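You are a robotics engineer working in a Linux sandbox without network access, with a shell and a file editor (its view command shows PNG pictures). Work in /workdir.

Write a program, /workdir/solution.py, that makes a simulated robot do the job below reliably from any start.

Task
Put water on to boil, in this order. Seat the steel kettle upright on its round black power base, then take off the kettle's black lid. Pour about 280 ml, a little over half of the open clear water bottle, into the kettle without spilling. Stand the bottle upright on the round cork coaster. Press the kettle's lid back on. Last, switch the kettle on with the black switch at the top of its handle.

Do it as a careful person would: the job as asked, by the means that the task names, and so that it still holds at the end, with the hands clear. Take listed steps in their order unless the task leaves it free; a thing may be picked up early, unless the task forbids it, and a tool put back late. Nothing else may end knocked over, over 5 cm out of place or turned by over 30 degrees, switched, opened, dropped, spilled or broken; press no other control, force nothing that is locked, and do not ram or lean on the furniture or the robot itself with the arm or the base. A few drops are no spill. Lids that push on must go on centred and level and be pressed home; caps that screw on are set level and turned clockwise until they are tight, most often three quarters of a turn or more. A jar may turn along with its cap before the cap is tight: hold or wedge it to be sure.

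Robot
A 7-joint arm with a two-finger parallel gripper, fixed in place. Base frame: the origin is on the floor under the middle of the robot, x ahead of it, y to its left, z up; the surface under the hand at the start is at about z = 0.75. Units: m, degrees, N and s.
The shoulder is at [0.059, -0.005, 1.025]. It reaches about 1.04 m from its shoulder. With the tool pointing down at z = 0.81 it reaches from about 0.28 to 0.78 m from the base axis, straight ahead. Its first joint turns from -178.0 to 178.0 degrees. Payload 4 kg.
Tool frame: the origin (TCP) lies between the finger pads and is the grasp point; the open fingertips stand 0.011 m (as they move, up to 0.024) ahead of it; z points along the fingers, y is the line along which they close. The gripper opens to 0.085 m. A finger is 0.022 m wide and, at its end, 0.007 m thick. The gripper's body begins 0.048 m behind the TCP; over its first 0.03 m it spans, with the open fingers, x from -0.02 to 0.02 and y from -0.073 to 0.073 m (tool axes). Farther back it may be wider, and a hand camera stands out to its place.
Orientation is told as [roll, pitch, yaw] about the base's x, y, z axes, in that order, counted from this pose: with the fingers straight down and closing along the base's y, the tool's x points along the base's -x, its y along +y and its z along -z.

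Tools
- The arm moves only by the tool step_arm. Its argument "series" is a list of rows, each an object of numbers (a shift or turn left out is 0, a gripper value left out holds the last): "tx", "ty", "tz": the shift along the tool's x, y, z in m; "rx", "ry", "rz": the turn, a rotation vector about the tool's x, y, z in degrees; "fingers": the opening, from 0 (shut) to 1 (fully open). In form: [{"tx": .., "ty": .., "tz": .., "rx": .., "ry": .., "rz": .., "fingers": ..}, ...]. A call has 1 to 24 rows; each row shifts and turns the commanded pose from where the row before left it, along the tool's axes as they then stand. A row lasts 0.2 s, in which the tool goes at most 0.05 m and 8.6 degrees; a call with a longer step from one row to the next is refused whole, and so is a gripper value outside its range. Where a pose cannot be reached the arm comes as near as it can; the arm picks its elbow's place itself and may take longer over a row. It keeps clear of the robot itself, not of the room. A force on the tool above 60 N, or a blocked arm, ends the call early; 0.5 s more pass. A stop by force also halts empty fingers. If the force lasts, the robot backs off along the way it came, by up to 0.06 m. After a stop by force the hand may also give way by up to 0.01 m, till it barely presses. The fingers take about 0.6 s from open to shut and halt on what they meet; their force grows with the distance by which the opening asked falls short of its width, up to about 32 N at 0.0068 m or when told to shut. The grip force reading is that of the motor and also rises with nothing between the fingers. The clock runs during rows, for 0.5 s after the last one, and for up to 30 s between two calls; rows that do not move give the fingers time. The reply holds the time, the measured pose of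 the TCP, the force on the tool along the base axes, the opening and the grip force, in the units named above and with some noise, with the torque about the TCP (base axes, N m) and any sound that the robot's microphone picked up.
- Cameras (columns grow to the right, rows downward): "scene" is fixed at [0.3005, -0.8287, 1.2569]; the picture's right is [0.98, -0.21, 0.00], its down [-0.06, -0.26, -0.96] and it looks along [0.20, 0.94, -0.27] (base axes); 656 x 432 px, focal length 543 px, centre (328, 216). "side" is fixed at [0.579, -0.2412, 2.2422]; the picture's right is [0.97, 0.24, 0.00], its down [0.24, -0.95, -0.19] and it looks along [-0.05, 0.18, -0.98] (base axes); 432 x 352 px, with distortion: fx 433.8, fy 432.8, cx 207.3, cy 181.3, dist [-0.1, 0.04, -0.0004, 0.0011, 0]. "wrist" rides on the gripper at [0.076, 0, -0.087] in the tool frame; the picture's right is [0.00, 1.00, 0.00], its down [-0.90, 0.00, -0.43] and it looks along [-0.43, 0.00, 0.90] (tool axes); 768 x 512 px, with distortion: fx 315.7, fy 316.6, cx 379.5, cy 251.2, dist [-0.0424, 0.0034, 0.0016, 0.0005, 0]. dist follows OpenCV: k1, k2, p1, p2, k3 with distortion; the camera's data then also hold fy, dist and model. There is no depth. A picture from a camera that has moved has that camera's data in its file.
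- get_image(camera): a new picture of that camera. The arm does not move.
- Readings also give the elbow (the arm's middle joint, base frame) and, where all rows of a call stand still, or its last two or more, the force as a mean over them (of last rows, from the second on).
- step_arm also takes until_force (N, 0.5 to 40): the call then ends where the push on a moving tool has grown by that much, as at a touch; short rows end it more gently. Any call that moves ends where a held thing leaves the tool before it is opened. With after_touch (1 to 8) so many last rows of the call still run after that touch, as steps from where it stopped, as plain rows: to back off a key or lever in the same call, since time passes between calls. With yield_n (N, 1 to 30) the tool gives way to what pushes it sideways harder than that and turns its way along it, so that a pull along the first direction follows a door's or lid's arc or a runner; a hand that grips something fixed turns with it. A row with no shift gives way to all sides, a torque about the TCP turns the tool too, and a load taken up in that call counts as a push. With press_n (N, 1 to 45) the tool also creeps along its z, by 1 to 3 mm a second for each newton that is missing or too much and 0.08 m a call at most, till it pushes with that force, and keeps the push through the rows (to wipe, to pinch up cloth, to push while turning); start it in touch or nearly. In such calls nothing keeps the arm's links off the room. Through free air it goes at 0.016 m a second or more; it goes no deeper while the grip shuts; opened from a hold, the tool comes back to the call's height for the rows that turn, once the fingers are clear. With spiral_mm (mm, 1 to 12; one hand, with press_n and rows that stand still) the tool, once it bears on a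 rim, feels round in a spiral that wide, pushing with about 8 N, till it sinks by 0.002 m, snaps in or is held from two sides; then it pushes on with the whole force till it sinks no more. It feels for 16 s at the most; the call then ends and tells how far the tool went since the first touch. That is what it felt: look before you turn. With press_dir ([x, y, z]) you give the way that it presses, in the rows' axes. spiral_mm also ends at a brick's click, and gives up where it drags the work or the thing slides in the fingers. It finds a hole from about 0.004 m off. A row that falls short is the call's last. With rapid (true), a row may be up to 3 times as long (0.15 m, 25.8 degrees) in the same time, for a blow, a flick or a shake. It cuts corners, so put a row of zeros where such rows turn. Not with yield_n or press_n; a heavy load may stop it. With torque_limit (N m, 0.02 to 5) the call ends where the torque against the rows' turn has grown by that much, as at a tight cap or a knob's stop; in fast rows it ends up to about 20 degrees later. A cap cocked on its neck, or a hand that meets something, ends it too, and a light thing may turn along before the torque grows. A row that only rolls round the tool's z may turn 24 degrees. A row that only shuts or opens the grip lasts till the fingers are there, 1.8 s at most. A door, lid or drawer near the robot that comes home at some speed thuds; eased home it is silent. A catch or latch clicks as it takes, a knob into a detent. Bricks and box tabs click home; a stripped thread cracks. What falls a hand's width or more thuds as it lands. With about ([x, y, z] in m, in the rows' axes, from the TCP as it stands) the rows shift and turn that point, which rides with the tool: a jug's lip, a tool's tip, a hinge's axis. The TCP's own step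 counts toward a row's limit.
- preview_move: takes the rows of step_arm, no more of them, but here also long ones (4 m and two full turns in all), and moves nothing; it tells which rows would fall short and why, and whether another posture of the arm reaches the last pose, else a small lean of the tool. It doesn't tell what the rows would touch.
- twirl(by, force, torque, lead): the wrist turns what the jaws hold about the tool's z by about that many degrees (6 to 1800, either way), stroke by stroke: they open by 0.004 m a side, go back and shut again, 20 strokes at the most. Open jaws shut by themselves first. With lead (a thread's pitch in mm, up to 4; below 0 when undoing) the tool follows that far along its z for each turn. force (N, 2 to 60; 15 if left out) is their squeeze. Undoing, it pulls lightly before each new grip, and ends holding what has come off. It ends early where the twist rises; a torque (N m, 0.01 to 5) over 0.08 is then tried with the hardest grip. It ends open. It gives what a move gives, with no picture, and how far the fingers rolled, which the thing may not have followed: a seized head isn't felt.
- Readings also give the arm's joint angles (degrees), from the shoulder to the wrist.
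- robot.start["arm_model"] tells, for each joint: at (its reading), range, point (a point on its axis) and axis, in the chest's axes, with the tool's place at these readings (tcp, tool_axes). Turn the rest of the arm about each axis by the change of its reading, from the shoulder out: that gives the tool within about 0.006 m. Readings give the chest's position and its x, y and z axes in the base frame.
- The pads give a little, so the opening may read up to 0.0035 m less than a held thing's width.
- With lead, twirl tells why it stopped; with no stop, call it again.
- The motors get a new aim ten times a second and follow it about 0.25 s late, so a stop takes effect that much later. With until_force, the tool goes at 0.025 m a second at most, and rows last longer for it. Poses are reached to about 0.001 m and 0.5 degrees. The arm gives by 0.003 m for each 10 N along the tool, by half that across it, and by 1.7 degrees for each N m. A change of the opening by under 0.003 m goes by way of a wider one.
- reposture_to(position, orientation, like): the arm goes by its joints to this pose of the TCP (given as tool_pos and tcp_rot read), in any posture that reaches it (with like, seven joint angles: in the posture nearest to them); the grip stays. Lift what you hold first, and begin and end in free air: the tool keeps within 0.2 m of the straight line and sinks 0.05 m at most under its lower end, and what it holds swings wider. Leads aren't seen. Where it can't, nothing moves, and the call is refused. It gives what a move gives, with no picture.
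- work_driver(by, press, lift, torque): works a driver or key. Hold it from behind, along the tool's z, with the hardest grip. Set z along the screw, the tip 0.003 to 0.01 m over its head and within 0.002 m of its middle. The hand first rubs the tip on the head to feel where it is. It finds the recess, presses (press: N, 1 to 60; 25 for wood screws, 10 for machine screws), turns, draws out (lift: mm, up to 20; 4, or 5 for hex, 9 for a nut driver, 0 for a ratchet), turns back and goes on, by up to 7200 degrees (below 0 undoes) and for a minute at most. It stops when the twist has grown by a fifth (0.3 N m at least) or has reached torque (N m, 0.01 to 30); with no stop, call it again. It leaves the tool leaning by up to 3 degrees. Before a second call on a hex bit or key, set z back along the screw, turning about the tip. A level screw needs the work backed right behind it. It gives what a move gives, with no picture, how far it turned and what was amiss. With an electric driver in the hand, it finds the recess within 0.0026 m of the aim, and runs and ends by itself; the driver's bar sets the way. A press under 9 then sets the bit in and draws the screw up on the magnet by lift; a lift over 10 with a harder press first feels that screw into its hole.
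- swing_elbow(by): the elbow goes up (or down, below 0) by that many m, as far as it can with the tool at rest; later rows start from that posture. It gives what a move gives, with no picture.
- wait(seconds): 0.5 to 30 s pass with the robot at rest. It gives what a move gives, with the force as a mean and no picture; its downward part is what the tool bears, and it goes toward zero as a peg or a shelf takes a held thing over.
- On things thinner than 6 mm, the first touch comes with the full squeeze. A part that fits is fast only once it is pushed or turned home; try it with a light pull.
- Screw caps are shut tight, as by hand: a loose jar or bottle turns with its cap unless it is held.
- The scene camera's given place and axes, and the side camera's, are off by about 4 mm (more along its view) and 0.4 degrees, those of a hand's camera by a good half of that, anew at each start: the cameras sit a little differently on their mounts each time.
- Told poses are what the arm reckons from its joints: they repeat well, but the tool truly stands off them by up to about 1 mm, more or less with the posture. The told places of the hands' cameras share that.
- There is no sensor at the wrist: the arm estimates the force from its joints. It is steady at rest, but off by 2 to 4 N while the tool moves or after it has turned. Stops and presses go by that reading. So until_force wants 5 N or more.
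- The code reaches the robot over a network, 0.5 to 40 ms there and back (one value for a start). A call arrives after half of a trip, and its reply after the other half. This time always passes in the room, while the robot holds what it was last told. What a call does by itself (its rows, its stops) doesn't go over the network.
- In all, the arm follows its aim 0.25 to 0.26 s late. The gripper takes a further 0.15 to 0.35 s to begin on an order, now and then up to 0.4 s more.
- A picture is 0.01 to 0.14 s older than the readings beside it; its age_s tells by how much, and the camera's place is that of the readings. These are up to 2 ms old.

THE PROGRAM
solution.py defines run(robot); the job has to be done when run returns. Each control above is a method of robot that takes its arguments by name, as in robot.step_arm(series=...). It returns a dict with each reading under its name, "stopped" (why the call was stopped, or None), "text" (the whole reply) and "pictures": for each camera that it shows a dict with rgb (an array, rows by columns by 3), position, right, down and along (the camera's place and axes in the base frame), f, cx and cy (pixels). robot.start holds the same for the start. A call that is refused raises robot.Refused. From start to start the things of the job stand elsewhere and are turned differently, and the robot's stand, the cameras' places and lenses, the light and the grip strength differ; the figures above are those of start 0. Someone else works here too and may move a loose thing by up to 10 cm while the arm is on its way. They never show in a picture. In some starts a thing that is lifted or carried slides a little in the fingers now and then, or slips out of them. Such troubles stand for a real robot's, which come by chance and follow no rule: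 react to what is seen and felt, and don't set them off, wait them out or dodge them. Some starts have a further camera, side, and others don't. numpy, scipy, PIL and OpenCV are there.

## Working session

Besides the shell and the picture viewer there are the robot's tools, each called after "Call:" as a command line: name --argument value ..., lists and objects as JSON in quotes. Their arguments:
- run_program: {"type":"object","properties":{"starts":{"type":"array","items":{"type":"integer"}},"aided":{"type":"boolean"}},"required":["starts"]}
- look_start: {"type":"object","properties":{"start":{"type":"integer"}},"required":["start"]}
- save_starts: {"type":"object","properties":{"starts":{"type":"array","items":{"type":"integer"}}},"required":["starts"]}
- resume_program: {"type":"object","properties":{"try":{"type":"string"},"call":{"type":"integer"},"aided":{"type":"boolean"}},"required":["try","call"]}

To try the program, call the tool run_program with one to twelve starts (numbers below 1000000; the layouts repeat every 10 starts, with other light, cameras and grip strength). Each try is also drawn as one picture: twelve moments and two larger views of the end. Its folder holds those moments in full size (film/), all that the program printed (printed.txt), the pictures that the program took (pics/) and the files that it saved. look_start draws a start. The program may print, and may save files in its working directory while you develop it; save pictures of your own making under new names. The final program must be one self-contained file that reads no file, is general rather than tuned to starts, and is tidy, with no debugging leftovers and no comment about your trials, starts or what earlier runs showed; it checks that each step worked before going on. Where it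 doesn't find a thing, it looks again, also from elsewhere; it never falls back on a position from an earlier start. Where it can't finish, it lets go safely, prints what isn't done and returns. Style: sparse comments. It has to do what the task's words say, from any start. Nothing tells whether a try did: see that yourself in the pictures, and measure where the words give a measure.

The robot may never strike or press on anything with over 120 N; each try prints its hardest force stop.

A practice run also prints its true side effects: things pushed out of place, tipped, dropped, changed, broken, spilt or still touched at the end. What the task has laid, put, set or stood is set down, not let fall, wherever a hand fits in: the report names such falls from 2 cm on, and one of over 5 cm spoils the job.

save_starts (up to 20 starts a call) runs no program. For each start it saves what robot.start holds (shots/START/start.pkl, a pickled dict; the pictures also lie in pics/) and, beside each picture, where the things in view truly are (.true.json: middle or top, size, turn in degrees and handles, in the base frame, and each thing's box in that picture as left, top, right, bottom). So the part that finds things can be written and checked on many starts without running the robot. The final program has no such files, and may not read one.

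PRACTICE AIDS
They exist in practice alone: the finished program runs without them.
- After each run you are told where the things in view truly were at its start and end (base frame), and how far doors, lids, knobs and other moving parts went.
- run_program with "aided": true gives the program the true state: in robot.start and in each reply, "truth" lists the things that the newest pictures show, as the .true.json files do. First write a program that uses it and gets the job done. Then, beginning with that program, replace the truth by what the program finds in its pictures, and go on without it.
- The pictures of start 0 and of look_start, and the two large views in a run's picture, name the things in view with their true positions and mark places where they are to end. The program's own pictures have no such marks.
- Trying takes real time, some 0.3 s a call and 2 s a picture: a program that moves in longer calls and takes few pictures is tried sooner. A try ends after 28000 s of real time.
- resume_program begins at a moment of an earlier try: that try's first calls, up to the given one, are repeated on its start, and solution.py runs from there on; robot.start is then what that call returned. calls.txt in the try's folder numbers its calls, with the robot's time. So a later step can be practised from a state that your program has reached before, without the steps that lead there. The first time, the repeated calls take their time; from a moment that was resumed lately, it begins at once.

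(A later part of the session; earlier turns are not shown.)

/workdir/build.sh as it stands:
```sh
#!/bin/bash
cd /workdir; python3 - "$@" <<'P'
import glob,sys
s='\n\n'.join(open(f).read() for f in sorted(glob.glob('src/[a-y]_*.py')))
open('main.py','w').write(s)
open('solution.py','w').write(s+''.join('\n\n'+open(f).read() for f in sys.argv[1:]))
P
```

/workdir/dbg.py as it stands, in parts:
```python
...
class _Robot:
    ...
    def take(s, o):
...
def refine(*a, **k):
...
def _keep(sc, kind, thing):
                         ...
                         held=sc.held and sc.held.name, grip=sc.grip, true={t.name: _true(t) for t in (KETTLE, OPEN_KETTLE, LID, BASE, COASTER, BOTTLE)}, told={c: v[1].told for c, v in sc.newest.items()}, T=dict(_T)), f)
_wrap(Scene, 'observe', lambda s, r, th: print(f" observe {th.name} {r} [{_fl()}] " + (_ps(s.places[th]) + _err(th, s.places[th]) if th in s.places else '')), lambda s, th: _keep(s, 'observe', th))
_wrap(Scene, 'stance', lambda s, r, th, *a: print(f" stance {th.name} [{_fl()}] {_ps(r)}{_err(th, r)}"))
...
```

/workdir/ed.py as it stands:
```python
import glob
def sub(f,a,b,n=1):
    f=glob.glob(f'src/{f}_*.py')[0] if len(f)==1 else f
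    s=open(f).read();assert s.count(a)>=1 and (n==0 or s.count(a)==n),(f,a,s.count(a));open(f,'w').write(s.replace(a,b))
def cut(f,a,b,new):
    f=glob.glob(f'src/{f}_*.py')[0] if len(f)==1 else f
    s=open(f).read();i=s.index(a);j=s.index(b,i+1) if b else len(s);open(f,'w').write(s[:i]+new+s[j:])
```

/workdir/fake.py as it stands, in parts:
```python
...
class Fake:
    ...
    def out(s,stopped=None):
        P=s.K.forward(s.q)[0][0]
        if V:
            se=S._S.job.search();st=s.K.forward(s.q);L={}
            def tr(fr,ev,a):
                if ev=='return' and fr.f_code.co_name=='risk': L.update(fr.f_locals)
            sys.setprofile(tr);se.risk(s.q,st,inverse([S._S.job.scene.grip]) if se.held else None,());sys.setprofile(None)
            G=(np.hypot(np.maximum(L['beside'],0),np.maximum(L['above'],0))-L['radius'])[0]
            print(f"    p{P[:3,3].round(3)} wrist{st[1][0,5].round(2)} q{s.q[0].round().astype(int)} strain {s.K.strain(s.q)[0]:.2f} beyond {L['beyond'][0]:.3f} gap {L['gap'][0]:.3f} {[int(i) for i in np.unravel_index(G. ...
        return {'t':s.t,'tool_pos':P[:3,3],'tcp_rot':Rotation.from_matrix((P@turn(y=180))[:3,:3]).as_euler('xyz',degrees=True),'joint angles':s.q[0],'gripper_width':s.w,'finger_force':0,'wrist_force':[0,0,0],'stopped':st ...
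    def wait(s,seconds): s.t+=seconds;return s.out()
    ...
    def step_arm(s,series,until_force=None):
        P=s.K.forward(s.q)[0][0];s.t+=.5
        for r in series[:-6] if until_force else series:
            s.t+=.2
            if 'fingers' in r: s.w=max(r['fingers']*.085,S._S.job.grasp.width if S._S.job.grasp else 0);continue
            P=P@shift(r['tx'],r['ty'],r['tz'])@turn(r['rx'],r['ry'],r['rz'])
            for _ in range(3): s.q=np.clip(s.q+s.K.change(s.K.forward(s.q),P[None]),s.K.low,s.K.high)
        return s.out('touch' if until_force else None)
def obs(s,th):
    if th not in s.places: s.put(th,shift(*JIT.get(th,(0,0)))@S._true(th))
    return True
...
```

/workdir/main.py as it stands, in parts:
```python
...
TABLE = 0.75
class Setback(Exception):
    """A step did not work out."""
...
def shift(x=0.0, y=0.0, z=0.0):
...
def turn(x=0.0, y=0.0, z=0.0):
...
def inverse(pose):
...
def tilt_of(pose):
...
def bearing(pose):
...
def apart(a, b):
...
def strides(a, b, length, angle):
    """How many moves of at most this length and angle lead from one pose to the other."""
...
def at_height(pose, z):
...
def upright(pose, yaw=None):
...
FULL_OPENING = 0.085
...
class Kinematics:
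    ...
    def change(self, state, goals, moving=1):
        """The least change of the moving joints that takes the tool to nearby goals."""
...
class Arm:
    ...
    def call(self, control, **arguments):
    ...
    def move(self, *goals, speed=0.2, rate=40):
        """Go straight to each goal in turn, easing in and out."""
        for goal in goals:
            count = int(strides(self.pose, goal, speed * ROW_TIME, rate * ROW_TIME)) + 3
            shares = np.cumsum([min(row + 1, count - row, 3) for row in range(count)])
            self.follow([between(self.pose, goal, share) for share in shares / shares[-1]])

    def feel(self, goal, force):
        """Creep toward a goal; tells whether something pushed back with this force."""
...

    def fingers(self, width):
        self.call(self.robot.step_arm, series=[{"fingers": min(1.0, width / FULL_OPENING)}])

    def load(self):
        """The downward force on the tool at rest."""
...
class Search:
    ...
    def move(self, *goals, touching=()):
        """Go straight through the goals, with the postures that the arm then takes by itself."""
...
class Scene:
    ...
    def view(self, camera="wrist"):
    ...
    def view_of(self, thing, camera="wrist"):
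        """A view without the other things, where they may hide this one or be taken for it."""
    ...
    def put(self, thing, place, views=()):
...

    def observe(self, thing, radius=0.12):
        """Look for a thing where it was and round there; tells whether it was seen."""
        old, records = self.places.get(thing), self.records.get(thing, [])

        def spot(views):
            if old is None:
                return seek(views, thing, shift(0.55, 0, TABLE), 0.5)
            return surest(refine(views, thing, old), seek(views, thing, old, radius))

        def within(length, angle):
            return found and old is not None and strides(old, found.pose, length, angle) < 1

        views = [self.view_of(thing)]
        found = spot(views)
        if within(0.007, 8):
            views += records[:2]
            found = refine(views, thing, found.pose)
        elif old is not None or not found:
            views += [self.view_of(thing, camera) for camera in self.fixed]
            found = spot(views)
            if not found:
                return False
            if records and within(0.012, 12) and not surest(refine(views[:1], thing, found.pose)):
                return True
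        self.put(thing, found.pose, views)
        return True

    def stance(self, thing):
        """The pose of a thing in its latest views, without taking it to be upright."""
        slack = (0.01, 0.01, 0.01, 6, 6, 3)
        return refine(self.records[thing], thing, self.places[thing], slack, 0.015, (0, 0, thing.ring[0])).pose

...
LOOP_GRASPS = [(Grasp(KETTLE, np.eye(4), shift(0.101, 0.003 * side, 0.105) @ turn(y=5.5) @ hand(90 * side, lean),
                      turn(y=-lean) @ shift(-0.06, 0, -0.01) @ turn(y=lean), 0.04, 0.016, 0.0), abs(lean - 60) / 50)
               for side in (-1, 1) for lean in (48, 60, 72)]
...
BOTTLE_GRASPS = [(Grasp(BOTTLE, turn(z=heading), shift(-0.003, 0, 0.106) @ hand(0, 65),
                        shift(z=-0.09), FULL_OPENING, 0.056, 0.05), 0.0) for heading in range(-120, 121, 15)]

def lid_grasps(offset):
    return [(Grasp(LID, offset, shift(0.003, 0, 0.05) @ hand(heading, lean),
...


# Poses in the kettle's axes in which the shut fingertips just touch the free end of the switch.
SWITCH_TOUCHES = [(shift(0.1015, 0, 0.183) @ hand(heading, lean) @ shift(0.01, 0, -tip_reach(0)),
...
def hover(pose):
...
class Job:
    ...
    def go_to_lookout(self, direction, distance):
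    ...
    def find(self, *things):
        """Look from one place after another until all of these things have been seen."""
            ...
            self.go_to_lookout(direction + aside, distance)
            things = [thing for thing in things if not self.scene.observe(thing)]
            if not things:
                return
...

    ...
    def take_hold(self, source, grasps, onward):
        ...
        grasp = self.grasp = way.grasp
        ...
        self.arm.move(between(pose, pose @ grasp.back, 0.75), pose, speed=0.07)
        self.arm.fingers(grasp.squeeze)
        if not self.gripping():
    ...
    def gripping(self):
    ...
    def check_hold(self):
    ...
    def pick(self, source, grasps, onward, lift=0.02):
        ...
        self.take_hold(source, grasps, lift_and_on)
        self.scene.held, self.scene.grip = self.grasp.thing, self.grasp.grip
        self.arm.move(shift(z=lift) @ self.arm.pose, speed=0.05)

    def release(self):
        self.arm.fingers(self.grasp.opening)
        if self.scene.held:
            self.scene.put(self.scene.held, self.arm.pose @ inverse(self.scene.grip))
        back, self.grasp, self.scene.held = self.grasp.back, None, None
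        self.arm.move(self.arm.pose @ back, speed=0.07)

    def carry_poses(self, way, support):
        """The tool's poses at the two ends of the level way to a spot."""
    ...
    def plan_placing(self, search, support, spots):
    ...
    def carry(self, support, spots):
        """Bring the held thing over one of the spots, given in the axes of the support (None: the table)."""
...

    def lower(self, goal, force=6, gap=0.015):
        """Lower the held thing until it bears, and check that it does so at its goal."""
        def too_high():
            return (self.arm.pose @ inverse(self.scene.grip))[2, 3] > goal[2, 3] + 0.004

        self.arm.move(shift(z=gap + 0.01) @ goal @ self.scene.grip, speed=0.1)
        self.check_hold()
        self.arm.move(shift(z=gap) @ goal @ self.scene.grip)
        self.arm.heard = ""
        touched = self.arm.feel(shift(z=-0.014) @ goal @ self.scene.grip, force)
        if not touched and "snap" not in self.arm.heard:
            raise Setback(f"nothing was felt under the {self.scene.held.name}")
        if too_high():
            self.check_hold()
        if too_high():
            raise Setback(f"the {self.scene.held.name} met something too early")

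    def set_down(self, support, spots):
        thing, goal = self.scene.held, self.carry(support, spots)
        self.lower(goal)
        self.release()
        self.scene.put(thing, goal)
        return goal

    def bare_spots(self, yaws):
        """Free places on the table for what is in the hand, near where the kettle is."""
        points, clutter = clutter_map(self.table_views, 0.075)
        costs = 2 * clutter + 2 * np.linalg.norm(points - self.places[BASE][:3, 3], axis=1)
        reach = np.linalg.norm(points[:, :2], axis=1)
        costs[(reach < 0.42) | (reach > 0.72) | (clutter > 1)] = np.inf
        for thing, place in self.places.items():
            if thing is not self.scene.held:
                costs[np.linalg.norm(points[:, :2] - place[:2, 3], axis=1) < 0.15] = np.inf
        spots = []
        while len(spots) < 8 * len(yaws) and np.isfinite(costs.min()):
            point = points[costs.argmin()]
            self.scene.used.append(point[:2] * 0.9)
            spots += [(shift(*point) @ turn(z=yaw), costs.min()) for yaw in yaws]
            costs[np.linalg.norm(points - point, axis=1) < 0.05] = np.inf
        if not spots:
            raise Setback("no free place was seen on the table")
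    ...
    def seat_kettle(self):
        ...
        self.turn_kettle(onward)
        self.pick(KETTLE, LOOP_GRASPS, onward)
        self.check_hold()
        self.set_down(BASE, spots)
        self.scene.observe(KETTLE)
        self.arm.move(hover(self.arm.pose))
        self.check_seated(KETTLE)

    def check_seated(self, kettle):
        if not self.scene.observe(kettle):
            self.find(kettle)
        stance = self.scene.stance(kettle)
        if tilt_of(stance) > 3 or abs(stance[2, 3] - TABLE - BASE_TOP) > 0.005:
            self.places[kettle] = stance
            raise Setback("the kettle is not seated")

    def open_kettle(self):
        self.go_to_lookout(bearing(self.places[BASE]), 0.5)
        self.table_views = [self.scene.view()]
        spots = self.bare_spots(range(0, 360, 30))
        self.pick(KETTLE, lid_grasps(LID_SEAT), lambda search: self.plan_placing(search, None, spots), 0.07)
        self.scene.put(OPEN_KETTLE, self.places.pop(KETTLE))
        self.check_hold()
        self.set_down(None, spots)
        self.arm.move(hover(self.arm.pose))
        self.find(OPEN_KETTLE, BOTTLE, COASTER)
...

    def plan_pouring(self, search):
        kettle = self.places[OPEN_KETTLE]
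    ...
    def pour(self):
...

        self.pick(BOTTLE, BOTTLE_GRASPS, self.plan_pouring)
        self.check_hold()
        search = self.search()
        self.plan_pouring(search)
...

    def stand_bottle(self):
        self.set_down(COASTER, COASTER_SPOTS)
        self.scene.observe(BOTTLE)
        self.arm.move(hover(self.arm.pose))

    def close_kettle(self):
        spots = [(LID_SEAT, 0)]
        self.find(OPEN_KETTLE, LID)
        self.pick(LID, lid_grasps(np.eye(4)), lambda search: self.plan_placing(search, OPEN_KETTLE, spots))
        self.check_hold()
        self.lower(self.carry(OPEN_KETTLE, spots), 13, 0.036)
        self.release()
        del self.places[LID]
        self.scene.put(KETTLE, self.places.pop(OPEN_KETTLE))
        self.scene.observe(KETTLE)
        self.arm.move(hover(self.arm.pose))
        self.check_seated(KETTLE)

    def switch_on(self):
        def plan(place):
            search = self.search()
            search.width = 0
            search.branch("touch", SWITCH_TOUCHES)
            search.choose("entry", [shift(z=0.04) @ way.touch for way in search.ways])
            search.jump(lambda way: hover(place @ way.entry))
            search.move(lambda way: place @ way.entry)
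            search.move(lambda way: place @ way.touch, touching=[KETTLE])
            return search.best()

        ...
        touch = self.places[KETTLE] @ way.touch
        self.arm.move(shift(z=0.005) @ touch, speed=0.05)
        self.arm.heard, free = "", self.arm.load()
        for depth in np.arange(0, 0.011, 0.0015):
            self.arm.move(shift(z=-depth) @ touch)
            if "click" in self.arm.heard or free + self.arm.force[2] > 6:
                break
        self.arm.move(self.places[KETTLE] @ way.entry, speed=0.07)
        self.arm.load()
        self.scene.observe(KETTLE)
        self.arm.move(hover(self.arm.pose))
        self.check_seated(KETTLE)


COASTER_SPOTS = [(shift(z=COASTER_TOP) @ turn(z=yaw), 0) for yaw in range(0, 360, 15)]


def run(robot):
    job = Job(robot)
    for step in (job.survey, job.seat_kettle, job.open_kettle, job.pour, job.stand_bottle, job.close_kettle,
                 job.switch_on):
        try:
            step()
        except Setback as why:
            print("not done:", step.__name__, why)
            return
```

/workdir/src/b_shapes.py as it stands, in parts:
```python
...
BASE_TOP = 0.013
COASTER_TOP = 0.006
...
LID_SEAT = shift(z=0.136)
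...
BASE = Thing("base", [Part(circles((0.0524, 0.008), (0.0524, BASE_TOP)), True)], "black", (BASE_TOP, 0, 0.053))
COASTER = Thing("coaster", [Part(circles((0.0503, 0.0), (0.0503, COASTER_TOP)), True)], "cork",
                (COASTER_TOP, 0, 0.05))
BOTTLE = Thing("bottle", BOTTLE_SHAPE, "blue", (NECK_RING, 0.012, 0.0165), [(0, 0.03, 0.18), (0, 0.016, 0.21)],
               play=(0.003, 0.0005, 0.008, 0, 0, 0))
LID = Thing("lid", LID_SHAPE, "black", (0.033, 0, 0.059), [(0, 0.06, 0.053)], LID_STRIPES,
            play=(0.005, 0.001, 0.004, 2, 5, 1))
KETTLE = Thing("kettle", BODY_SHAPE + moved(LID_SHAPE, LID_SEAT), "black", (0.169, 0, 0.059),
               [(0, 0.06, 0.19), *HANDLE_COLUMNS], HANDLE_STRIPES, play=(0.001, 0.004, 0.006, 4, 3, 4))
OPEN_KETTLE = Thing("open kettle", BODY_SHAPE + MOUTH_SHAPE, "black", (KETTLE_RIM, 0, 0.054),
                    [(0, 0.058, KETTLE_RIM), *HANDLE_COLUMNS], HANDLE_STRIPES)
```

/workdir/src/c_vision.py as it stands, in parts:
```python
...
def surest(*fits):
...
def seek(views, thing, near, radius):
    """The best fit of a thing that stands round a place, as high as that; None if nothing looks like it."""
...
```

```bash
cd /workdir && python3 - <<'P'
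from ed import *
sub('d','''    def fingers(self, width):
        self.call(self.robot.step_arm, series=[{"fingers": min(1.0, width / FULL_OPENING)}])
''','''    def fingers(self, *widths):
        self.call(self.robot.step_arm, series=[{"fingers": width / FULL_OPENING} for width in widths])
''')
sub('d','''        for goal in goals:
            count = int(strides(self.pose, goal, speed''','''        for goal in goals:
            count = int(strides(self.pose, goal, speed''')
cut('f','    def observe(self','    def stance','''    def observe(self, thing, radius=0.12):
        """Look for a thing where it was and round there; tells whether it was seen."""
        old, records = self.places.get(thing), self.records.get(thing, [])

        def spot(views):
            if old is None:
                return seek(views, thing, shift(0.55, 0, TABLE), 0.5)
            return surest(refine(views, thing, old), seek(views, thing, old, radius))

        views = [self.view_of(thing)]
        found = spot(views)
        if found and (old is None or strides(old, found.pose, 0.007, 8) < 1):
            views += records[:2]
            found = refine(views, thing, found.pose)
        else:
            views += [self.view_of(thing, camera) for camera in self.fixed]
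            found = spot(views)
            if not found:
                return False
            # The fixed cameras alone are too coarse to tell of a small change.
            if records and apart(old, found.pose) < 0.02 and not surest(refine(views[:1], thing, found.pose)):
                return True
        self.put(thing, found.pose, views)
        return True

''')
sub('f','''    def observe(self, thing, radius''','''    def drop(self):
        """Note that the held thing has left the fingers, and now rests on whatever was under it."""
        thing, self.held = self.held, None
        place = upright(self.arm.pose @ inverse(self.grip))
        support, height = SUPPORTS[thing]
        on_top = support in self.places and apart(place, self.places[support]) < 0.04
        self.put(thing, at_height(place, self.places[support][2, 3] + height if on_top else TABLE))
        if thing is LID and on_top:
            del self.places[LID]
            self.put(KETTLE, self.places.pop(OPEN_KETTLE))

    def observe(self, thing, radius''')
sub('f','''    def drop(self):''','''    def take(self, thing, grip):
        self.held, self.grip = thing, grip
        if thing is LID and KETTLE in self.places:
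            self.put(OPEN_KETTLE, self.places.pop(KETTLE))

    def drop(self):''')
open('src/b_shapes.py','a').write('''
# What each thing is to be set on, and how high it then stands over that one's foot.
SUPPORTS = {KETTLE: (BASE, BASE_TOP), BOTTLE: (COASTER, COASTER_TOP), LID: (OPEN_KETTLE, LID_SEAT[2, 3])}
''')
sub('g','''def lid_grasps(offset):''','''def closing_widths(grasp):
    """Small steps round the thing's width, so that the fingers do not jolt it."""
    return [grasp.opening, *(grasp.width + np.linspace(0.012, -0.002, 5)), grasp.squeeze]


def lid_grasps(offset):''')
sub('g','self.arm.fingers(grasp.squeeze)','self.arm.fingers(*closing_widths(grasp)[1:])')
sub('g','self.scene.held, self.scene.grip = self.grasp.thing, self.grasp.grip','self.scene.take(self.grasp.thing, self.grasp.grip)')
sub('g','''        self.arm.move(shift(z=lift) @ self.arm.pose, speed=0.05)
''','''        self.arm.move(shift(z=lift) @ self.arm.pose, speed=0.05)
        self.check_hold()
''')
cut('g','    def release(self)','    def carry_poses','''    def release(self):
        grasp, self.grasp = self.grasp, None
        if self.scene.held:
            self.scene.drop()
        self.arm.fingers(*closing_widths(grasp)[-2::-1])
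        self.arm.move(self.arm.pose @ grasp.back, speed=0.07)

''')
cut('g','    def lower(self','    def bare_spots','''    def lower(self, goal, force=6, gap=0.015):
        """Lower the held thing until it bears, and check that it does so at its goal."""
        def too_high():
            return (self.arm.pose @ inverse(self.scene.grip))[2, 3] > goal[2, 3] + 0.004

        self.arm.move(shift(z=gap + 0.01) @ goal @ self.scene.grip, speed=0.1)
        self.check_hold()
        self.arm.move(shift(z=gap) @ goal @ self.scene.grip)
        if not self.arm.feel(shift(z=-0.02) @ goal @ self.scene.grip, force):
            raise Setback(f"nothing was felt under the {self.scene.held.name}")
        if too_high():
            self.check_hold()
        if too_high():
            raise Setback(f"the {self.scene.held.name} met something too early")
        self.arm.move(shift(z=-0.0015) @ self.arm.pose)

    def set_down(self, support, spots):
        thing = self.scene.held
        self.lower(self.carry(support, spots))
        self.release()
        self.rise_and_see(thing)

    def rise_and_see(self, thing):
        self.scene.observe(thing)
        self.arm.move(hover(self.arm.pose))
        if not self.scene.observe(thing):
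            self.find(thing)

    def recover(self):
        """After a setback: put down what is still held, and take the open hand up."""
        arm = self.arm
        if self.scene.held and self.gripping():
            with suppress(Setback):
                arm.move(shift(z=0.04) @ arm.pose, speed=0.05)
                self.set_down(None, self.bare_spots())
        with suppress(Setback):
            if self.scene.held and self.gripping():
                foot = upright(arm.pose @ inverse(self.scene.grip))
                arm.move(foot @ self.scene.grip, speed=0.05)
                arm.feel(at_height(foot, TABLE - 0.02) @ self.scene.grip, 6)
        with suppress(Setback):
            if self.grasp:
                self.release()
        with suppress(Setback):
            arm.move(hover(arm.pose), speed=0.1)

    def attempt(self, step):
        for retry in range(5):
            try:
                if retry and self.places:
                    self.find(*(thing for thing in self.places if not self.covered(thing)))
                step()
                return True
            except Setback as why:
                print(f"Setback: {why}.")
                self.recover()
        return False

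    def covered(self, thing):
        return thing in (BASE, COASTER) and any(apart(self.places[thing], place) < 0.07
                                                for other, place in self.places.items() if other is not thing)

''')
sub('g','''    def bare_spots(self, yaws):
        """Free places on the table for what is in the hand, near where the kettle is."""
''','''    def bare_spots(self):
        """Free places on the table for what is in the hand, near the kettle's base."""
        yaws = range(0, 360, 30)
''')
sub('g','things = [thing for thing in things if not self.scene.observe(thing)]','things = [thing for thing in things if not self.scene.observe(thing, 0.25)]')
sub('g','''        self.pick(KETTLE, LOOP_GRASPS, onward)
        self.check_hold()
        self.set_down(BASE, spots)
        self.scene.observe(KETTLE)
        self.arm.move(hover(self.arm.pose))
        self.check_seated(KETTLE)
''','''        self.pick(KETTLE, LOOP_GRASPS, onward)
        self.set_down(BASE, spots)
        self.check_seated(KETTLE)
''')
cut('g','    def check_seated','    def plan_pouring','''    def check_seated(self, kettle):
        stance = self.scene.stance(kettle)
        if tilt_of(stance) > 3 or stance[2, 3] > TABLE + BASE_TOP + 0.005 or apart(stance, self.places[BASE]) > 0.02:
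            self.places[kettle] = stance
            raise Setback("the kettle is not seated")

    def open_kettle(self):
        if KETTLE in self.places:
            self.go_to_lookout(bearing(self.places[BASE]), 0.5)
            self.table_views = [self.scene.view()]
            spots = self.bare_spots()
            self.pick(KETTLE, lid_grasps(LID_SEAT), lambda search: self.plan_placing(search, None, spots), 0.07)
            self.set_down(None, spots)
        self.find(OPEN_KETTLE, BOTTLE, COASTER)
        self.check_seated(OPEN_KETTLE)

''')
sub('g','''        self.pick(BOTTLE, BOTTLE_GRASPS, self.plan_pouring)
        self.check_hold()
''','''        self.pick(BOTTLE, BOTTLE_GRASPS, self.plan_pouring)
''')
cut('g','    def stand_bottle','    def switch_on','''    def stand_bottle(self):
        def on_coaster():
            return not self.scene.held and apart(self.places[BOTTLE], self.places[COASTER]) < 0.012

        if not on_coaster():
            if not self.scene.held:
                self.pick(BOTTLE, BOTTLE_GRASPS, lambda search: self.plan_placing(search, COASTER, COASTER_SPOTS))
            self.set_down(COASTER, COASTER_SPOTS)
        if not on_coaster():
            raise Setback("the bottle is not on the coaster")

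    def close_kettle(self):
        spots = [(LID_SEAT, 0)]
        if KETTLE in self.places:
            self.open_kettle()
        self.find(OPEN_KETTLE, LID)
        self.pick(LID, lid_grasps(np.eye(4)), lambda search: self.plan_placing(search, OPEN_KETTLE, spots))
        self.arm.heard = ""
        self.lower(self.carry(OPEN_KETTLE, spots), 14, 0.036)
        if "snap" not in self.arm.heard:
            raise Setback("the lid did not snap home")
        self.release()
        self.rise_and_see(KETTLE)
        if self.arm.heard.rfind("pop") > self.arm.heard.rfind("snap"):
            raise Setback("the lid came loose again")
        self.check_seated(KETTLE)

''')
cut('g','        self.arm.move(shift(z=0.005) @ touch',None,'''        self.arm.move(shift(z=0.005) @ touch, speed=0.05)
        self.arm.heard, free = "", self.arm.load()
        for depth in np.arange(0, 0.013, 0.0015):
            self.arm.move(shift(z=-depth) @ touch)
            if "click" in self.arm.heard or free + self.arm.force[2] > 6:
                break
        # A switch that has sprung back would click again under the same stroke.
        self.arm.move(shift(z=0.005) @ touch, shift(z=-depth) @ touch, self.places[KETTLE] @ way.entry, speed=0.02)
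        self.rise_and_see(KETTLE)
        if self.arm.heard.count("click") != 1:
            raise Setback("the switch did not latch")
        self.check_seated(KETTLE)


def run(robot):
    job = Job(robot)
    steps = [(job.survey, "finding the things"),
             (job.seat_kettle, "seating the kettle on its base"),
             (job.open_kettle, "taking off the lid"),
             (job.pour, "pouring the water"),
             (job.stand_bottle, "standing the bottle on the coaster"),
             (job.close_kettle, "pressing the lid back on"),
             (job.switch_on, "switching the kettle on")]
    for index, (step, _) in enumerate(steps):
        if not job.attempt(step):
            print("Not done:", "; ".join(words for _, words in steps[index:]))
            return
''')
sub('g','''# Poses in the kettle's axes in which''','''COASTER_SPOTS = [(shift(z=COASTER_TOP) @ turn(z=yaw), 0) for yaw in range(0, 360, 15)]

# Poses in the kettle's axes in which''')
sub('fake.py','def obs(s,th):','def obs(s,th,r=0):')
sub('fake.py',"'heard':'click snap'","'heard':'snap'+('click' if 'click' not in S._S.job.arm.heard else '')")
sub('fake.py',"series[:-6]","series[:round(len(series)*(1-.02/sum(np.linalg.norm([r['tx'],r['ty'],r['tz']]) for r in series)))]")
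sub('dbg.py',"lambda s, r, th: print(f\" observe","lambda s, r, th, *a: print(f\" observe")
sub('dbg.py',"lambda s, th: _keep(s, 'observe', th)","lambda s, th, *a: _keep(s, 'observe', th)")
P
./build.sh dbg.py;  W=100 python3 fake.py 0 1 7 | grep -v plan
```

```text
START 0
poured 0
END t 214.63492728033037 calls 103 switch 0.0
START 1
poured 0
END t 208.98186077363056 calls 103 switch 0.0
START 7
poured 0
END t 208.97680121895627 calls 103 switch 0.0
```

Call:
run_program --starts '[100,101,102,103,104,105,106,107,108,109]' --aided true

```text
start 100: the program ran to its end; ended at 228 s after 138 calls; force stops 0; side effects: none; picture: runs/014_start100/film.png
truly, at the start (base frame, m): steel kettle middle [0.661, 0.225, 0.839], turned 20.0 degrees; kettle base top [0.557, 0.003, 0.763], turned -155.0 degrees; water bottle middle [0.695, -0.211, 0.854], turned -24.0 degrees; coaster top [0.39, -0.017, 0.756], turned 99.0 degrees; kettle switch middle [0.723, 0.248, 0.93], turned to 0.0 degrees (shut 0.0, open 14.0); kettle lid middle [0.637, 0.217, 0.912], turned 20.0 degrees
truly, at the end (base frame, m): steel kettle middle [0.574, -0.015, 0.852], turned -46.0 degrees; kettle base top [0.557, 0.003, 0.763], turned -155.0 degrees; water bottle middle [0.393, -0.015, 0.86], turned 46.0 degrees; coaster top [0.39, -0.017, 0.756], turned 99.0 degrees; kettle switch middle [0.62, -0.063, 0.943], turned to -0.0 degrees (shut 0.0, open 14.0); coaster middle [0.39, -0.017, 0.753], turned 99.0 degrees; kettle base middle [0.557, 0.003, 0.761], turned -78.0 degrees; bottle cap middle [0.59, -0.21, 0.757], turned -90.0 degrees; mug middle [0.515, -0.35, 0.797], turned -125.0 degrees
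truly, parts that move: kettle switch turns from 0 (shut) to 14 (open) degrees: 0 at the start, 0 to 0 on the way, -0 at the end; cutlery drawer slides from 0 (shut) to 310 (open) mm: 0 at the start, 0 to 0 on the way, 0 at the end
Setback: the kettle is not seated.
poured 1.5899999999999999
Setback: a move was refused: it found no way there; nothing moved.
Setback: a move was refused: it found no way there; nothing moved.
Setback: a move was refused: it found no way there; nothing moved.
Setback: a move was refused: it found no way there; nothing moved.
Setback: a move was refused: it found no way there; nothing moved.
Not done: pressing the lid back on; switching the kettle on
END t 228.0 calls 133 switch -0.0

start 101: the program ran to its end; ended at 276 s after 165 calls; force stops 0; side effects: none; picture: runs/014_start101/film.png
truly, at the start (base frame, m): steel kettle middle [0.557, 0.095, 0.839], turned 148.0 degrees; kettle base top [0.833, 0.102, 0.763], turned 167.0 degrees; water bottle middle [0.689, -0.306, 0.854], turned -54.0 degrees; coaster top [0.296, 0.047, 0.756], turned -152.0 degrees; kettle switch middle [0.501, 0.13, 0.93], turned to 0.0 degrees (shut 0.0, open 14.0); mug middle [0.565, -0.35, 0.797], turned -125.0 degrees; kettle lid middle [0.578, 0.081, 0.912], turned 148.0 degrees
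truly, at the end (base frame, m): steel kettle middle [0.81, 0.116, 0.852], turned 152.0 degrees; kettle base top [0.833, 0.102, 0.763], turned 167.0 degrees; water bottle middle [0.295, 0.046, 0.86], turned 66.0 degrees; coaster top [0.296, 0.047, 0.756], turned -152.0 degrees; kettle switch middle [0.751, 0.147, 0.939], turned to 14.0 degrees (shut 0.0, open 14.0); kettle lid middle [0.832, 0.104, 0.925], turned 153.0 degrees; kettle base middle [0.833, 0.102, 0.761], turned -116.0 degrees; white curtain middle [0.999, 0.086, 1.351], its own corners [[0.984, 0.437, 0.752], [1.069, -0.299, 0.751], [1.021, -0.212, 1.964], [0.979, 0.399, 1.965]], 5% lying open; kettle cord middle [0.919, -0.035, 0.76]; white tray middle [0.726, 0.429, 0.758], turned -87.0 degrees; face cloth middle [0.724, 0.443, 0.764], its own corners [[0.589, 0.396, 0.773], [0.591, 0.487, 0.773], [0.853, 0.486, 0.77], [0.85, 0.394, 0.767]], 36% lying open
truly, parts that move: kettle switch turns from 0 (shut) to 14 (open) degrees: 0 at the start, 0 to 14 on the way, 14 at the end; cutlery drawer slides from 0 (shut) to 310 (open) mm: 0 at the start, 0 to 0 on the way, 0 at the end
poured 2.0199999999999996
END t 275.7 calls 165 switch 14.0

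start 102: the program ran to its end; ended at 243 s after 149 calls; force stops 0; side effects: none; picture: runs/014_start102/film.png
truly, at the start (base frame, m): steel kettle middle [0.472, 0.077, 0.839], turned 51.0 degrees; kettle base top [0.654, 0.001, 0.763], turned 81.0 degrees; water bottle middle [0.73, -0.296, 0.854], turned 161.0 degrees; coaster top [0.296, -0.026, 0.756], turned -11.0 degrees; kettle switch middle [0.513, 0.129, 0.93], turned to 0.0 degrees (shut 0.0, open 14.0); kettle lid middle [0.456, 0.058, 0.912], turned 51.0 degrees
truly, at the end (base frame, m): steel kettle middle [0.66, 0.024, 0.852], turned 76.0 degrees; water bottle middle [0.297, -0.024, 0.86], turned 116.0 degrees; coaster top [0.296, -0.026, 0.756], turned -11.0 degrees; kettle switch middle [0.676, 0.088, 0.939], turned to 14.0 degrees (shut 0.0, open 14.0); kettle lid middle [0.654, 0.0, 0.925], turned 77.0 degrees; kettle base middle [0.654, 0.001, 0.761], turned 158.0 degrees; kettle cord middle [0.779, -0.034, 0.776]; white curtain middle [0.949, 0.036, 1.351], its own corners [[0.934, 0.387, 0.752], [1.019, -0.349, 0.751], [0.971, -0.263, 1.964], [0.929, 0.349, 1.965]], 5% lying open; white tray middle [0.676, 0.379, 0.758], turned -88.0 degrees; face cloth middle [0.674, 0.392, 0.764], its own corners [[0.539, 0.346, 0.773], [0.541, 0.437, 0.773], [0.803, 0.436, 0.77], [0.8, 0.344, 0.767]], 36% lying open
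truly, parts that move: kettle switch turns from 0 (shut) to 14 (open) degrees: 0 at the start, 0 to 14 on the way, 14 at the end
poured 2.6799999999999997
END t 243.3 calls 149 switch 14.0

start 103: the program ran to its end; ended at 243 s after 154 calls; force stops 0; side effects: none; picture: runs/014_start103/film.png
truly, at the start (base frame, m): steel kettle middle [0.56, 0.127, 0.839], turned 90.0 degrees; kettle base top [0.714, 0.091, 0.763], turned 166.0 degrees; water bottle middle [0.645, -0.14, 0.854], turned -72.0 degrees; coaster top [0.442, -0.242, 0.756], turned -70.0 degrees; kettle switch middle [0.56, 0.193, 0.93], turned to 0.0 degrees (shut 0.0, open 14.0); kettle lid middle [0.56, 0.102, 0.912], turned 90.0 degrees
truly, at the end (base frame, m): steel kettle middle [0.695, 0.1, 0.852], turned 152.0 degrees; water bottle middle [0.44, -0.244, 0.86], turned 168.0 degrees; coaster top [0.442, -0.242, 0.756], turned -70.0 degrees; kettle switch middle [0.637, 0.131, 0.939], turned to 14.0 degrees (shut 0.0, open 14.0); kettle lid middle [0.717, 0.088, 0.925], turned 152.0 degrees; kettle base middle [0.714, 0.091, 0.761], turned -117.0 degrees; white tray middle [0.726, 0.379, 0.758], turned -88.0 degrees; face cloth middle [0.724, 0.392, 0.764], its own corners [[0.589, 0.346, 0.773], [0.591, 0.437, 0.773], [0.853, 0.436, 0.77], [0.85, 0.344, 0.767]], 36% lying open; kettle cord middle [0.84, -0.086, 0.769]
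truly, parts that move: kettle switch turns from 0 (shut) to 14 (open) degrees: 0 at the start, 0 to 14 on the way, 14 at the end
poured 1.48
END t 243.1 calls 154 switch 14.0

start 104: the program ran to its end; ended at 248 s after 150 calls; force stops 0; side effects: none; picture: runs/014_start104/film.png
truly, at the start (base frame, m): steel kettle middle [0.644, 0.242, 0.839], turned 85.0 degrees; kettle base top [0.668, -0.015, 0.763], turned -20.0 degrees; water bottle middle [0.649, -0.271, 0.854], turned 173.0 degrees; coaster top [0.298, -0.078, 0.756], turned -96.0 degrees; kettle switch middle [0.65, 0.308, 0.93], turned to 0.0 degrees (shut 0.0, open 14.0); kettle lid middle [0.642, 0.217, 0.912], turned 85.0 degrees
truly, at the end (base frame, m): steel kettle middle [0.682, 0.007, 0.852], turned 61.0 degrees; kettle base top [0.668, -0.015, 0.763], turned -20.0 degrees; water bottle middle [0.298, -0.079, 0.86], turned 128.0 degrees; coaster top [0.298, -0.078, 0.756], turned -96.0 degrees; kettle switch middle [0.715, 0.064, 0.939], turned to 14.0 degrees (shut 0.0, open 14.0); kettle lid middle [0.67, -0.015, 0.925], turned 60.0 degrees; kettle base middle [0.668, -0.015, 0.761], turned 57.0 degrees; kettle cord middle [0.856, 0.019, 0.76]; white curtain middle [0.949, 0.136, 1.351], its own corners [[0.934, 0.487, 0.752], [1.019, -0.249, 0.751], [0.971, -0.163, 1.964], [0.929, 0.449, 1.965]], 5% lying open; socket lead middle [0.975, -0.127, 0.865]; bottle cap middle [0.59, -0.16, 0.757], turned -90.0 degrees
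truly, parts that move: kettle switch turns from 0 (shut) to 14 (open) degrees: 0 at the start, 0 to 14 on the way, 14 at the end
poured 3.3100000000000005
END t 247.9 calls 150 switch 14.0

start 105: the program ran to its end; ended at 456 s after 276 calls; force stops 0; side effects: none; picture: runs/014_start105/film.png
truly, at the start (base frame, m): steel kettle middle [0.545, 0.243, 0.839], turned 151.0 degrees; kettle base top [0.805, -0.001, 0.763], turned 5.0 degrees; water bottle middle [0.771, -0.349, 0.854], turned 27.0 degrees; coaster top [0.389, -0.191, 0.756], turned -153.0 degrees; kettle switch middle [0.487, 0.275, 0.93], turned to 0.0 degrees (shut 0.0, open 14.0)
truly, at the end (base frame, m): steel kettle middle [0.778, 0.003, 0.852], turned 163.0 degrees; water bottle middle [0.39, -0.187, 0.86], turned -35.0 degrees; coaster top [0.389, -0.191, 0.756], turned -153.0 degrees; kettle switch middle [0.715, 0.022, 0.943], turned to 0.0 degrees (shut 0.0, open 14.0); kettle lid middle [0.81, -0.017, 0.939], turned 159.0 degrees
truly, parts that move: kettle switch turns from 0 (shut) to 14 (open) degrees: 0 at the start, 0 to 0 on the way, 0 at the end
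poured 0.7000000000000002
Setback: the arm stopped: stopped in row 8: the held thing left the tool; the commanded pose is now the measured one.
Setback: no safe way within reach was found.
Setback: the kettle was not where it had been seen.
Setback: the kettle was not where it had been seen.
Setback: the kettle was not where it had been seen.
Not done: pressing the lid back on; switching the kettle on
END t 455.6 calls 276 switch 0.0

start 106: the program ran to its end; ended at 245 s after 148 calls; force stops 0; side effects: none; picture: runs/014_start106/film.png
truly, at the start (base frame, m): steel kettle middle [0.51, 0.177, 0.839], turned 90.0 degrees; kettle base top [0.654, 0.196, 0.763], turned 150.0 degrees; water bottle middle [0.569, -0.049, 0.854], turned 132.0 degrees; coaster top [0.375, 0.012, 0.756], turned -156.0 degrees; kettle switch middle [0.51, 0.243, 0.93], turned to 0.0 degrees (shut 0.0, open 14.0); kettle lid middle [0.51, 0.152, 0.912], turned 90.0 degrees; coaster middle [0.375, 0.012, 0.753], turned -156.0 degrees
truly, at the end (base frame, m): steel kettle middle [0.645, 0.216, 0.852], turned 109.0 degrees; water bottle middle [0.375, 0.015, 0.86], turned 120.0 degrees; coaster top [0.375, 0.012, 0.756], turned -156.0 degrees; kettle switch middle [0.624, 0.278, 0.939], turned to 14.0 degrees (shut 0.0, open 14.0); kettle lid middle [0.653, 0.192, 0.925], turned 109.0 degrees; kettle base middle [0.654, 0.196, 0.761], turned -133.0 degrees; face cloth middle [0.674, 0.442, 0.764], its own corners [[0.539, 0.396, 0.773], [0.541, 0.487, 0.773], [0.803, 0.486, 0.77], [0.8, 0.394, 0.767]], 36% lying open; white tray middle [0.676, 0.429, 0.758], turned -88.0 degrees; kettle cord middle [0.773, -0.005, 0.776]
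truly, parts that move: kettle switch turns from 0 (shut) to 14 (open) degrees: 0 at the start, 0 to 14 on the way, 14 at the end; right wardrobe door turns from 0 (shut) to 86 (open) degrees: 0 at the start, 0 to 0 on the way, 0 at the end
poured 2.6900000000000004
END t 245.1 calls 148 switch 14.0

start 107: the program ran to its end; ended at 277 s after 171 calls; force stops 0; side effects: none; picture: runs/014_start107/film.png
truly, at the start (base frame, m): steel kettle middle [0.47, 0.264, 0.839], turned 40.0 degrees; kettle base top [0.744, 0.02, 0.763], turned 99.0 degrees; water bottle middle [0.664, -0.299, 0.854], turned -86.0 degrees; coaster top [0.313, -0.086, 0.756], turned -166.0 degrees; kettle switch middle [0.521, 0.307, 0.93], turned to 0.0 degrees (shut 0.0, open 14.0); kettle lid middle [0.451, 0.248, 0.912], turned 40.0 degrees
truly, at the end (base frame, m): steel kettle middle [0.756, 0.0, 0.852], turned -49.0 degrees; kettle base top [0.744, 0.02, 0.763], turned 99.0 degrees; water bottle middle [0.316, -0.084, 0.86], turned -131.0 degrees; coaster top [0.313, -0.086, 0.756], turned -166.0 degrees; kettle switch middle [0.799, -0.05, 0.939], turned to 14.0 degrees (shut 0.0, open 14.0); kettle lid middle [0.74, 0.019, 0.925], turned -49.0 degrees; kettle cord middle [0.834, -0.011, 0.76]; kettle base middle [0.744, 0.02, 0.761], turned 176.0 degrees; white curtain middle [0.949, 0.136, 1.351], its own corners [[0.934, 0.487, 0.752], [1.019, -0.249, 0.751], [0.971, -0.163, 1.964], [0.929, 0.449, 1.965]], 5% lying open; bottle cap middle [0.59, -0.16, 0.757], turned -90.0 degrees
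truly, parts that move: kettle switch turns from 0 (shut) to 14 (open) degrees: 0 at the start, 0 to 14 on the way, 14 at the end; cutlery drawer slides from 0 (shut) to 310 (open) mm: 0 at the start, 0 to 0 on the way, 0 at the end
poured 2.6499999999999995
END t 276.9 calls 171 switch 14.0

start 108: the program ran to its end; ended at 379 s after 240 calls; force stops 0; side effects: none; picture: runs/014_start108/film.png
truly, at the start (base frame, m): steel kettle middle [0.616, 0.09, 0.839], turned 149.0 degrees; kettle base top [0.806, -0.034, 0.763], turned 10.0 degrees; water bottle middle [0.541, -0.118, 0.854], turned -108.0 degrees; coaster top [0.353, -0.279, 0.756], turned 153.0 degrees; kettle switch middle [0.56, 0.124, 0.93], turned to 0.0 degrees (shut 0.0, open 14.0)
truly, at the end (base frame, m): steel kettle middle [0.783, -0.026, 0.852], turned 166.0 degrees; water bottle middle [0.356, -0.286, 0.86], turned -152.0 degrees; coaster top [0.353, -0.279, 0.756], turned 153.0 degrees; kettle switch middle [0.719, -0.009, 0.939], turned to 14.0 degrees (shut 0.0, open 14.0); kettle lid middle [0.807, -0.032, 0.925], turned 167.0 degrees; kettle base middle [0.806, -0.034, 0.761], turned 87.0 degrees; white curtain middle [0.949, 0.036, 1.351], its own corners [[0.934, 0.387, 0.752], [1.019, -0.349, 0.751], [0.971, -0.263, 1.964], [0.929, 0.349, 1.965]], 5% lying open; kettle cord middle [0.916, -0.023, 0.76]; socket lead middle [0.975, -0.227, 0.865]; bottle cap middle [0.59, -0.26, 0.757], turned -90.0 degrees; kettle plug middle [0.968, -0.222, 0.781], turned -90.0 degrees
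truly, parts that move: kettle switch turns from 0 (shut) to 14 (open) degrees: 0 at the start, 0 to 14 on the way, 14 at the end; cutlery drawer slides from 0 (shut) to 310 (open) mm: 0 at the start, 0 to 0 on the way, 0 at the end
poured 2.7800000000000002
Setback: the lid did not snap home.
Setback: the lid did not snap home.
END t 379.2 calls 240 switch 14.0

start 109: the program ran to its end; ended at 245 s after 152 calls; force stops 0; side effects: none; picture: runs/014_start109/film.png
truly, at the start (base frame, m): steel kettle middle [0.602, 0.217, 0.839], turned 93.0 degrees; kettle base top [0.754, -0.004, 0.763], turned 105.0 degrees; water bottle middle [0.75, -0.208, 0.854], turned -138.0 degrees; coaster top [0.301, -0.099, 0.756], turned -85.0 degrees; kettle switch middle [0.598, 0.283, 0.93], turned to 0.0 degrees (shut 0.0, open 14.0)
truly, at the end (base frame, m): steel kettle middle [0.737, 0.013, 0.852], turned 138.0 degrees; water bottle middle [0.3, -0.098, 0.86], turned 133.0 degrees; coaster top [0.301, -0.099, 0.756], turned -84.0 degrees; kettle switch middle [0.688, 0.057, 0.939], turned to 14.0 degrees (shut 0.0, open 14.0); kettle lid middle [0.756, -0.003, 0.925], turned 138.0 degrees; kettle base middle [0.754, -0.004, 0.761], turned -178.0 degrees; kettle cord middle [0.821, 0.016, 0.765]; bottle cap middle [0.59, -0.16, 0.757], turned -90.0 degrees; white curtain middle [0.949, 0.136, 1.351], its own corners [[0.934, 0.487, 0.752], [1.019, -0.249, 0.751], [0.971, -0.163, 1.964], [0.929, 0.449, 1.965]], 5% lying open; socket lead middle [0.975, -0.127, 0.865]
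truly, parts that move: kettle switch turns from 0 (shut) to 14 (open) degrees: 0 at the start, 0 to 14 on the way, 14 at the end; sundries drawer slides from 0 (shut) to 310 (open) mm: 0 at the start, 0 to 0 on the way, 0 at the end
poured 3.8500000000000005
END t 244.9 calls 152 switch 14.0
```

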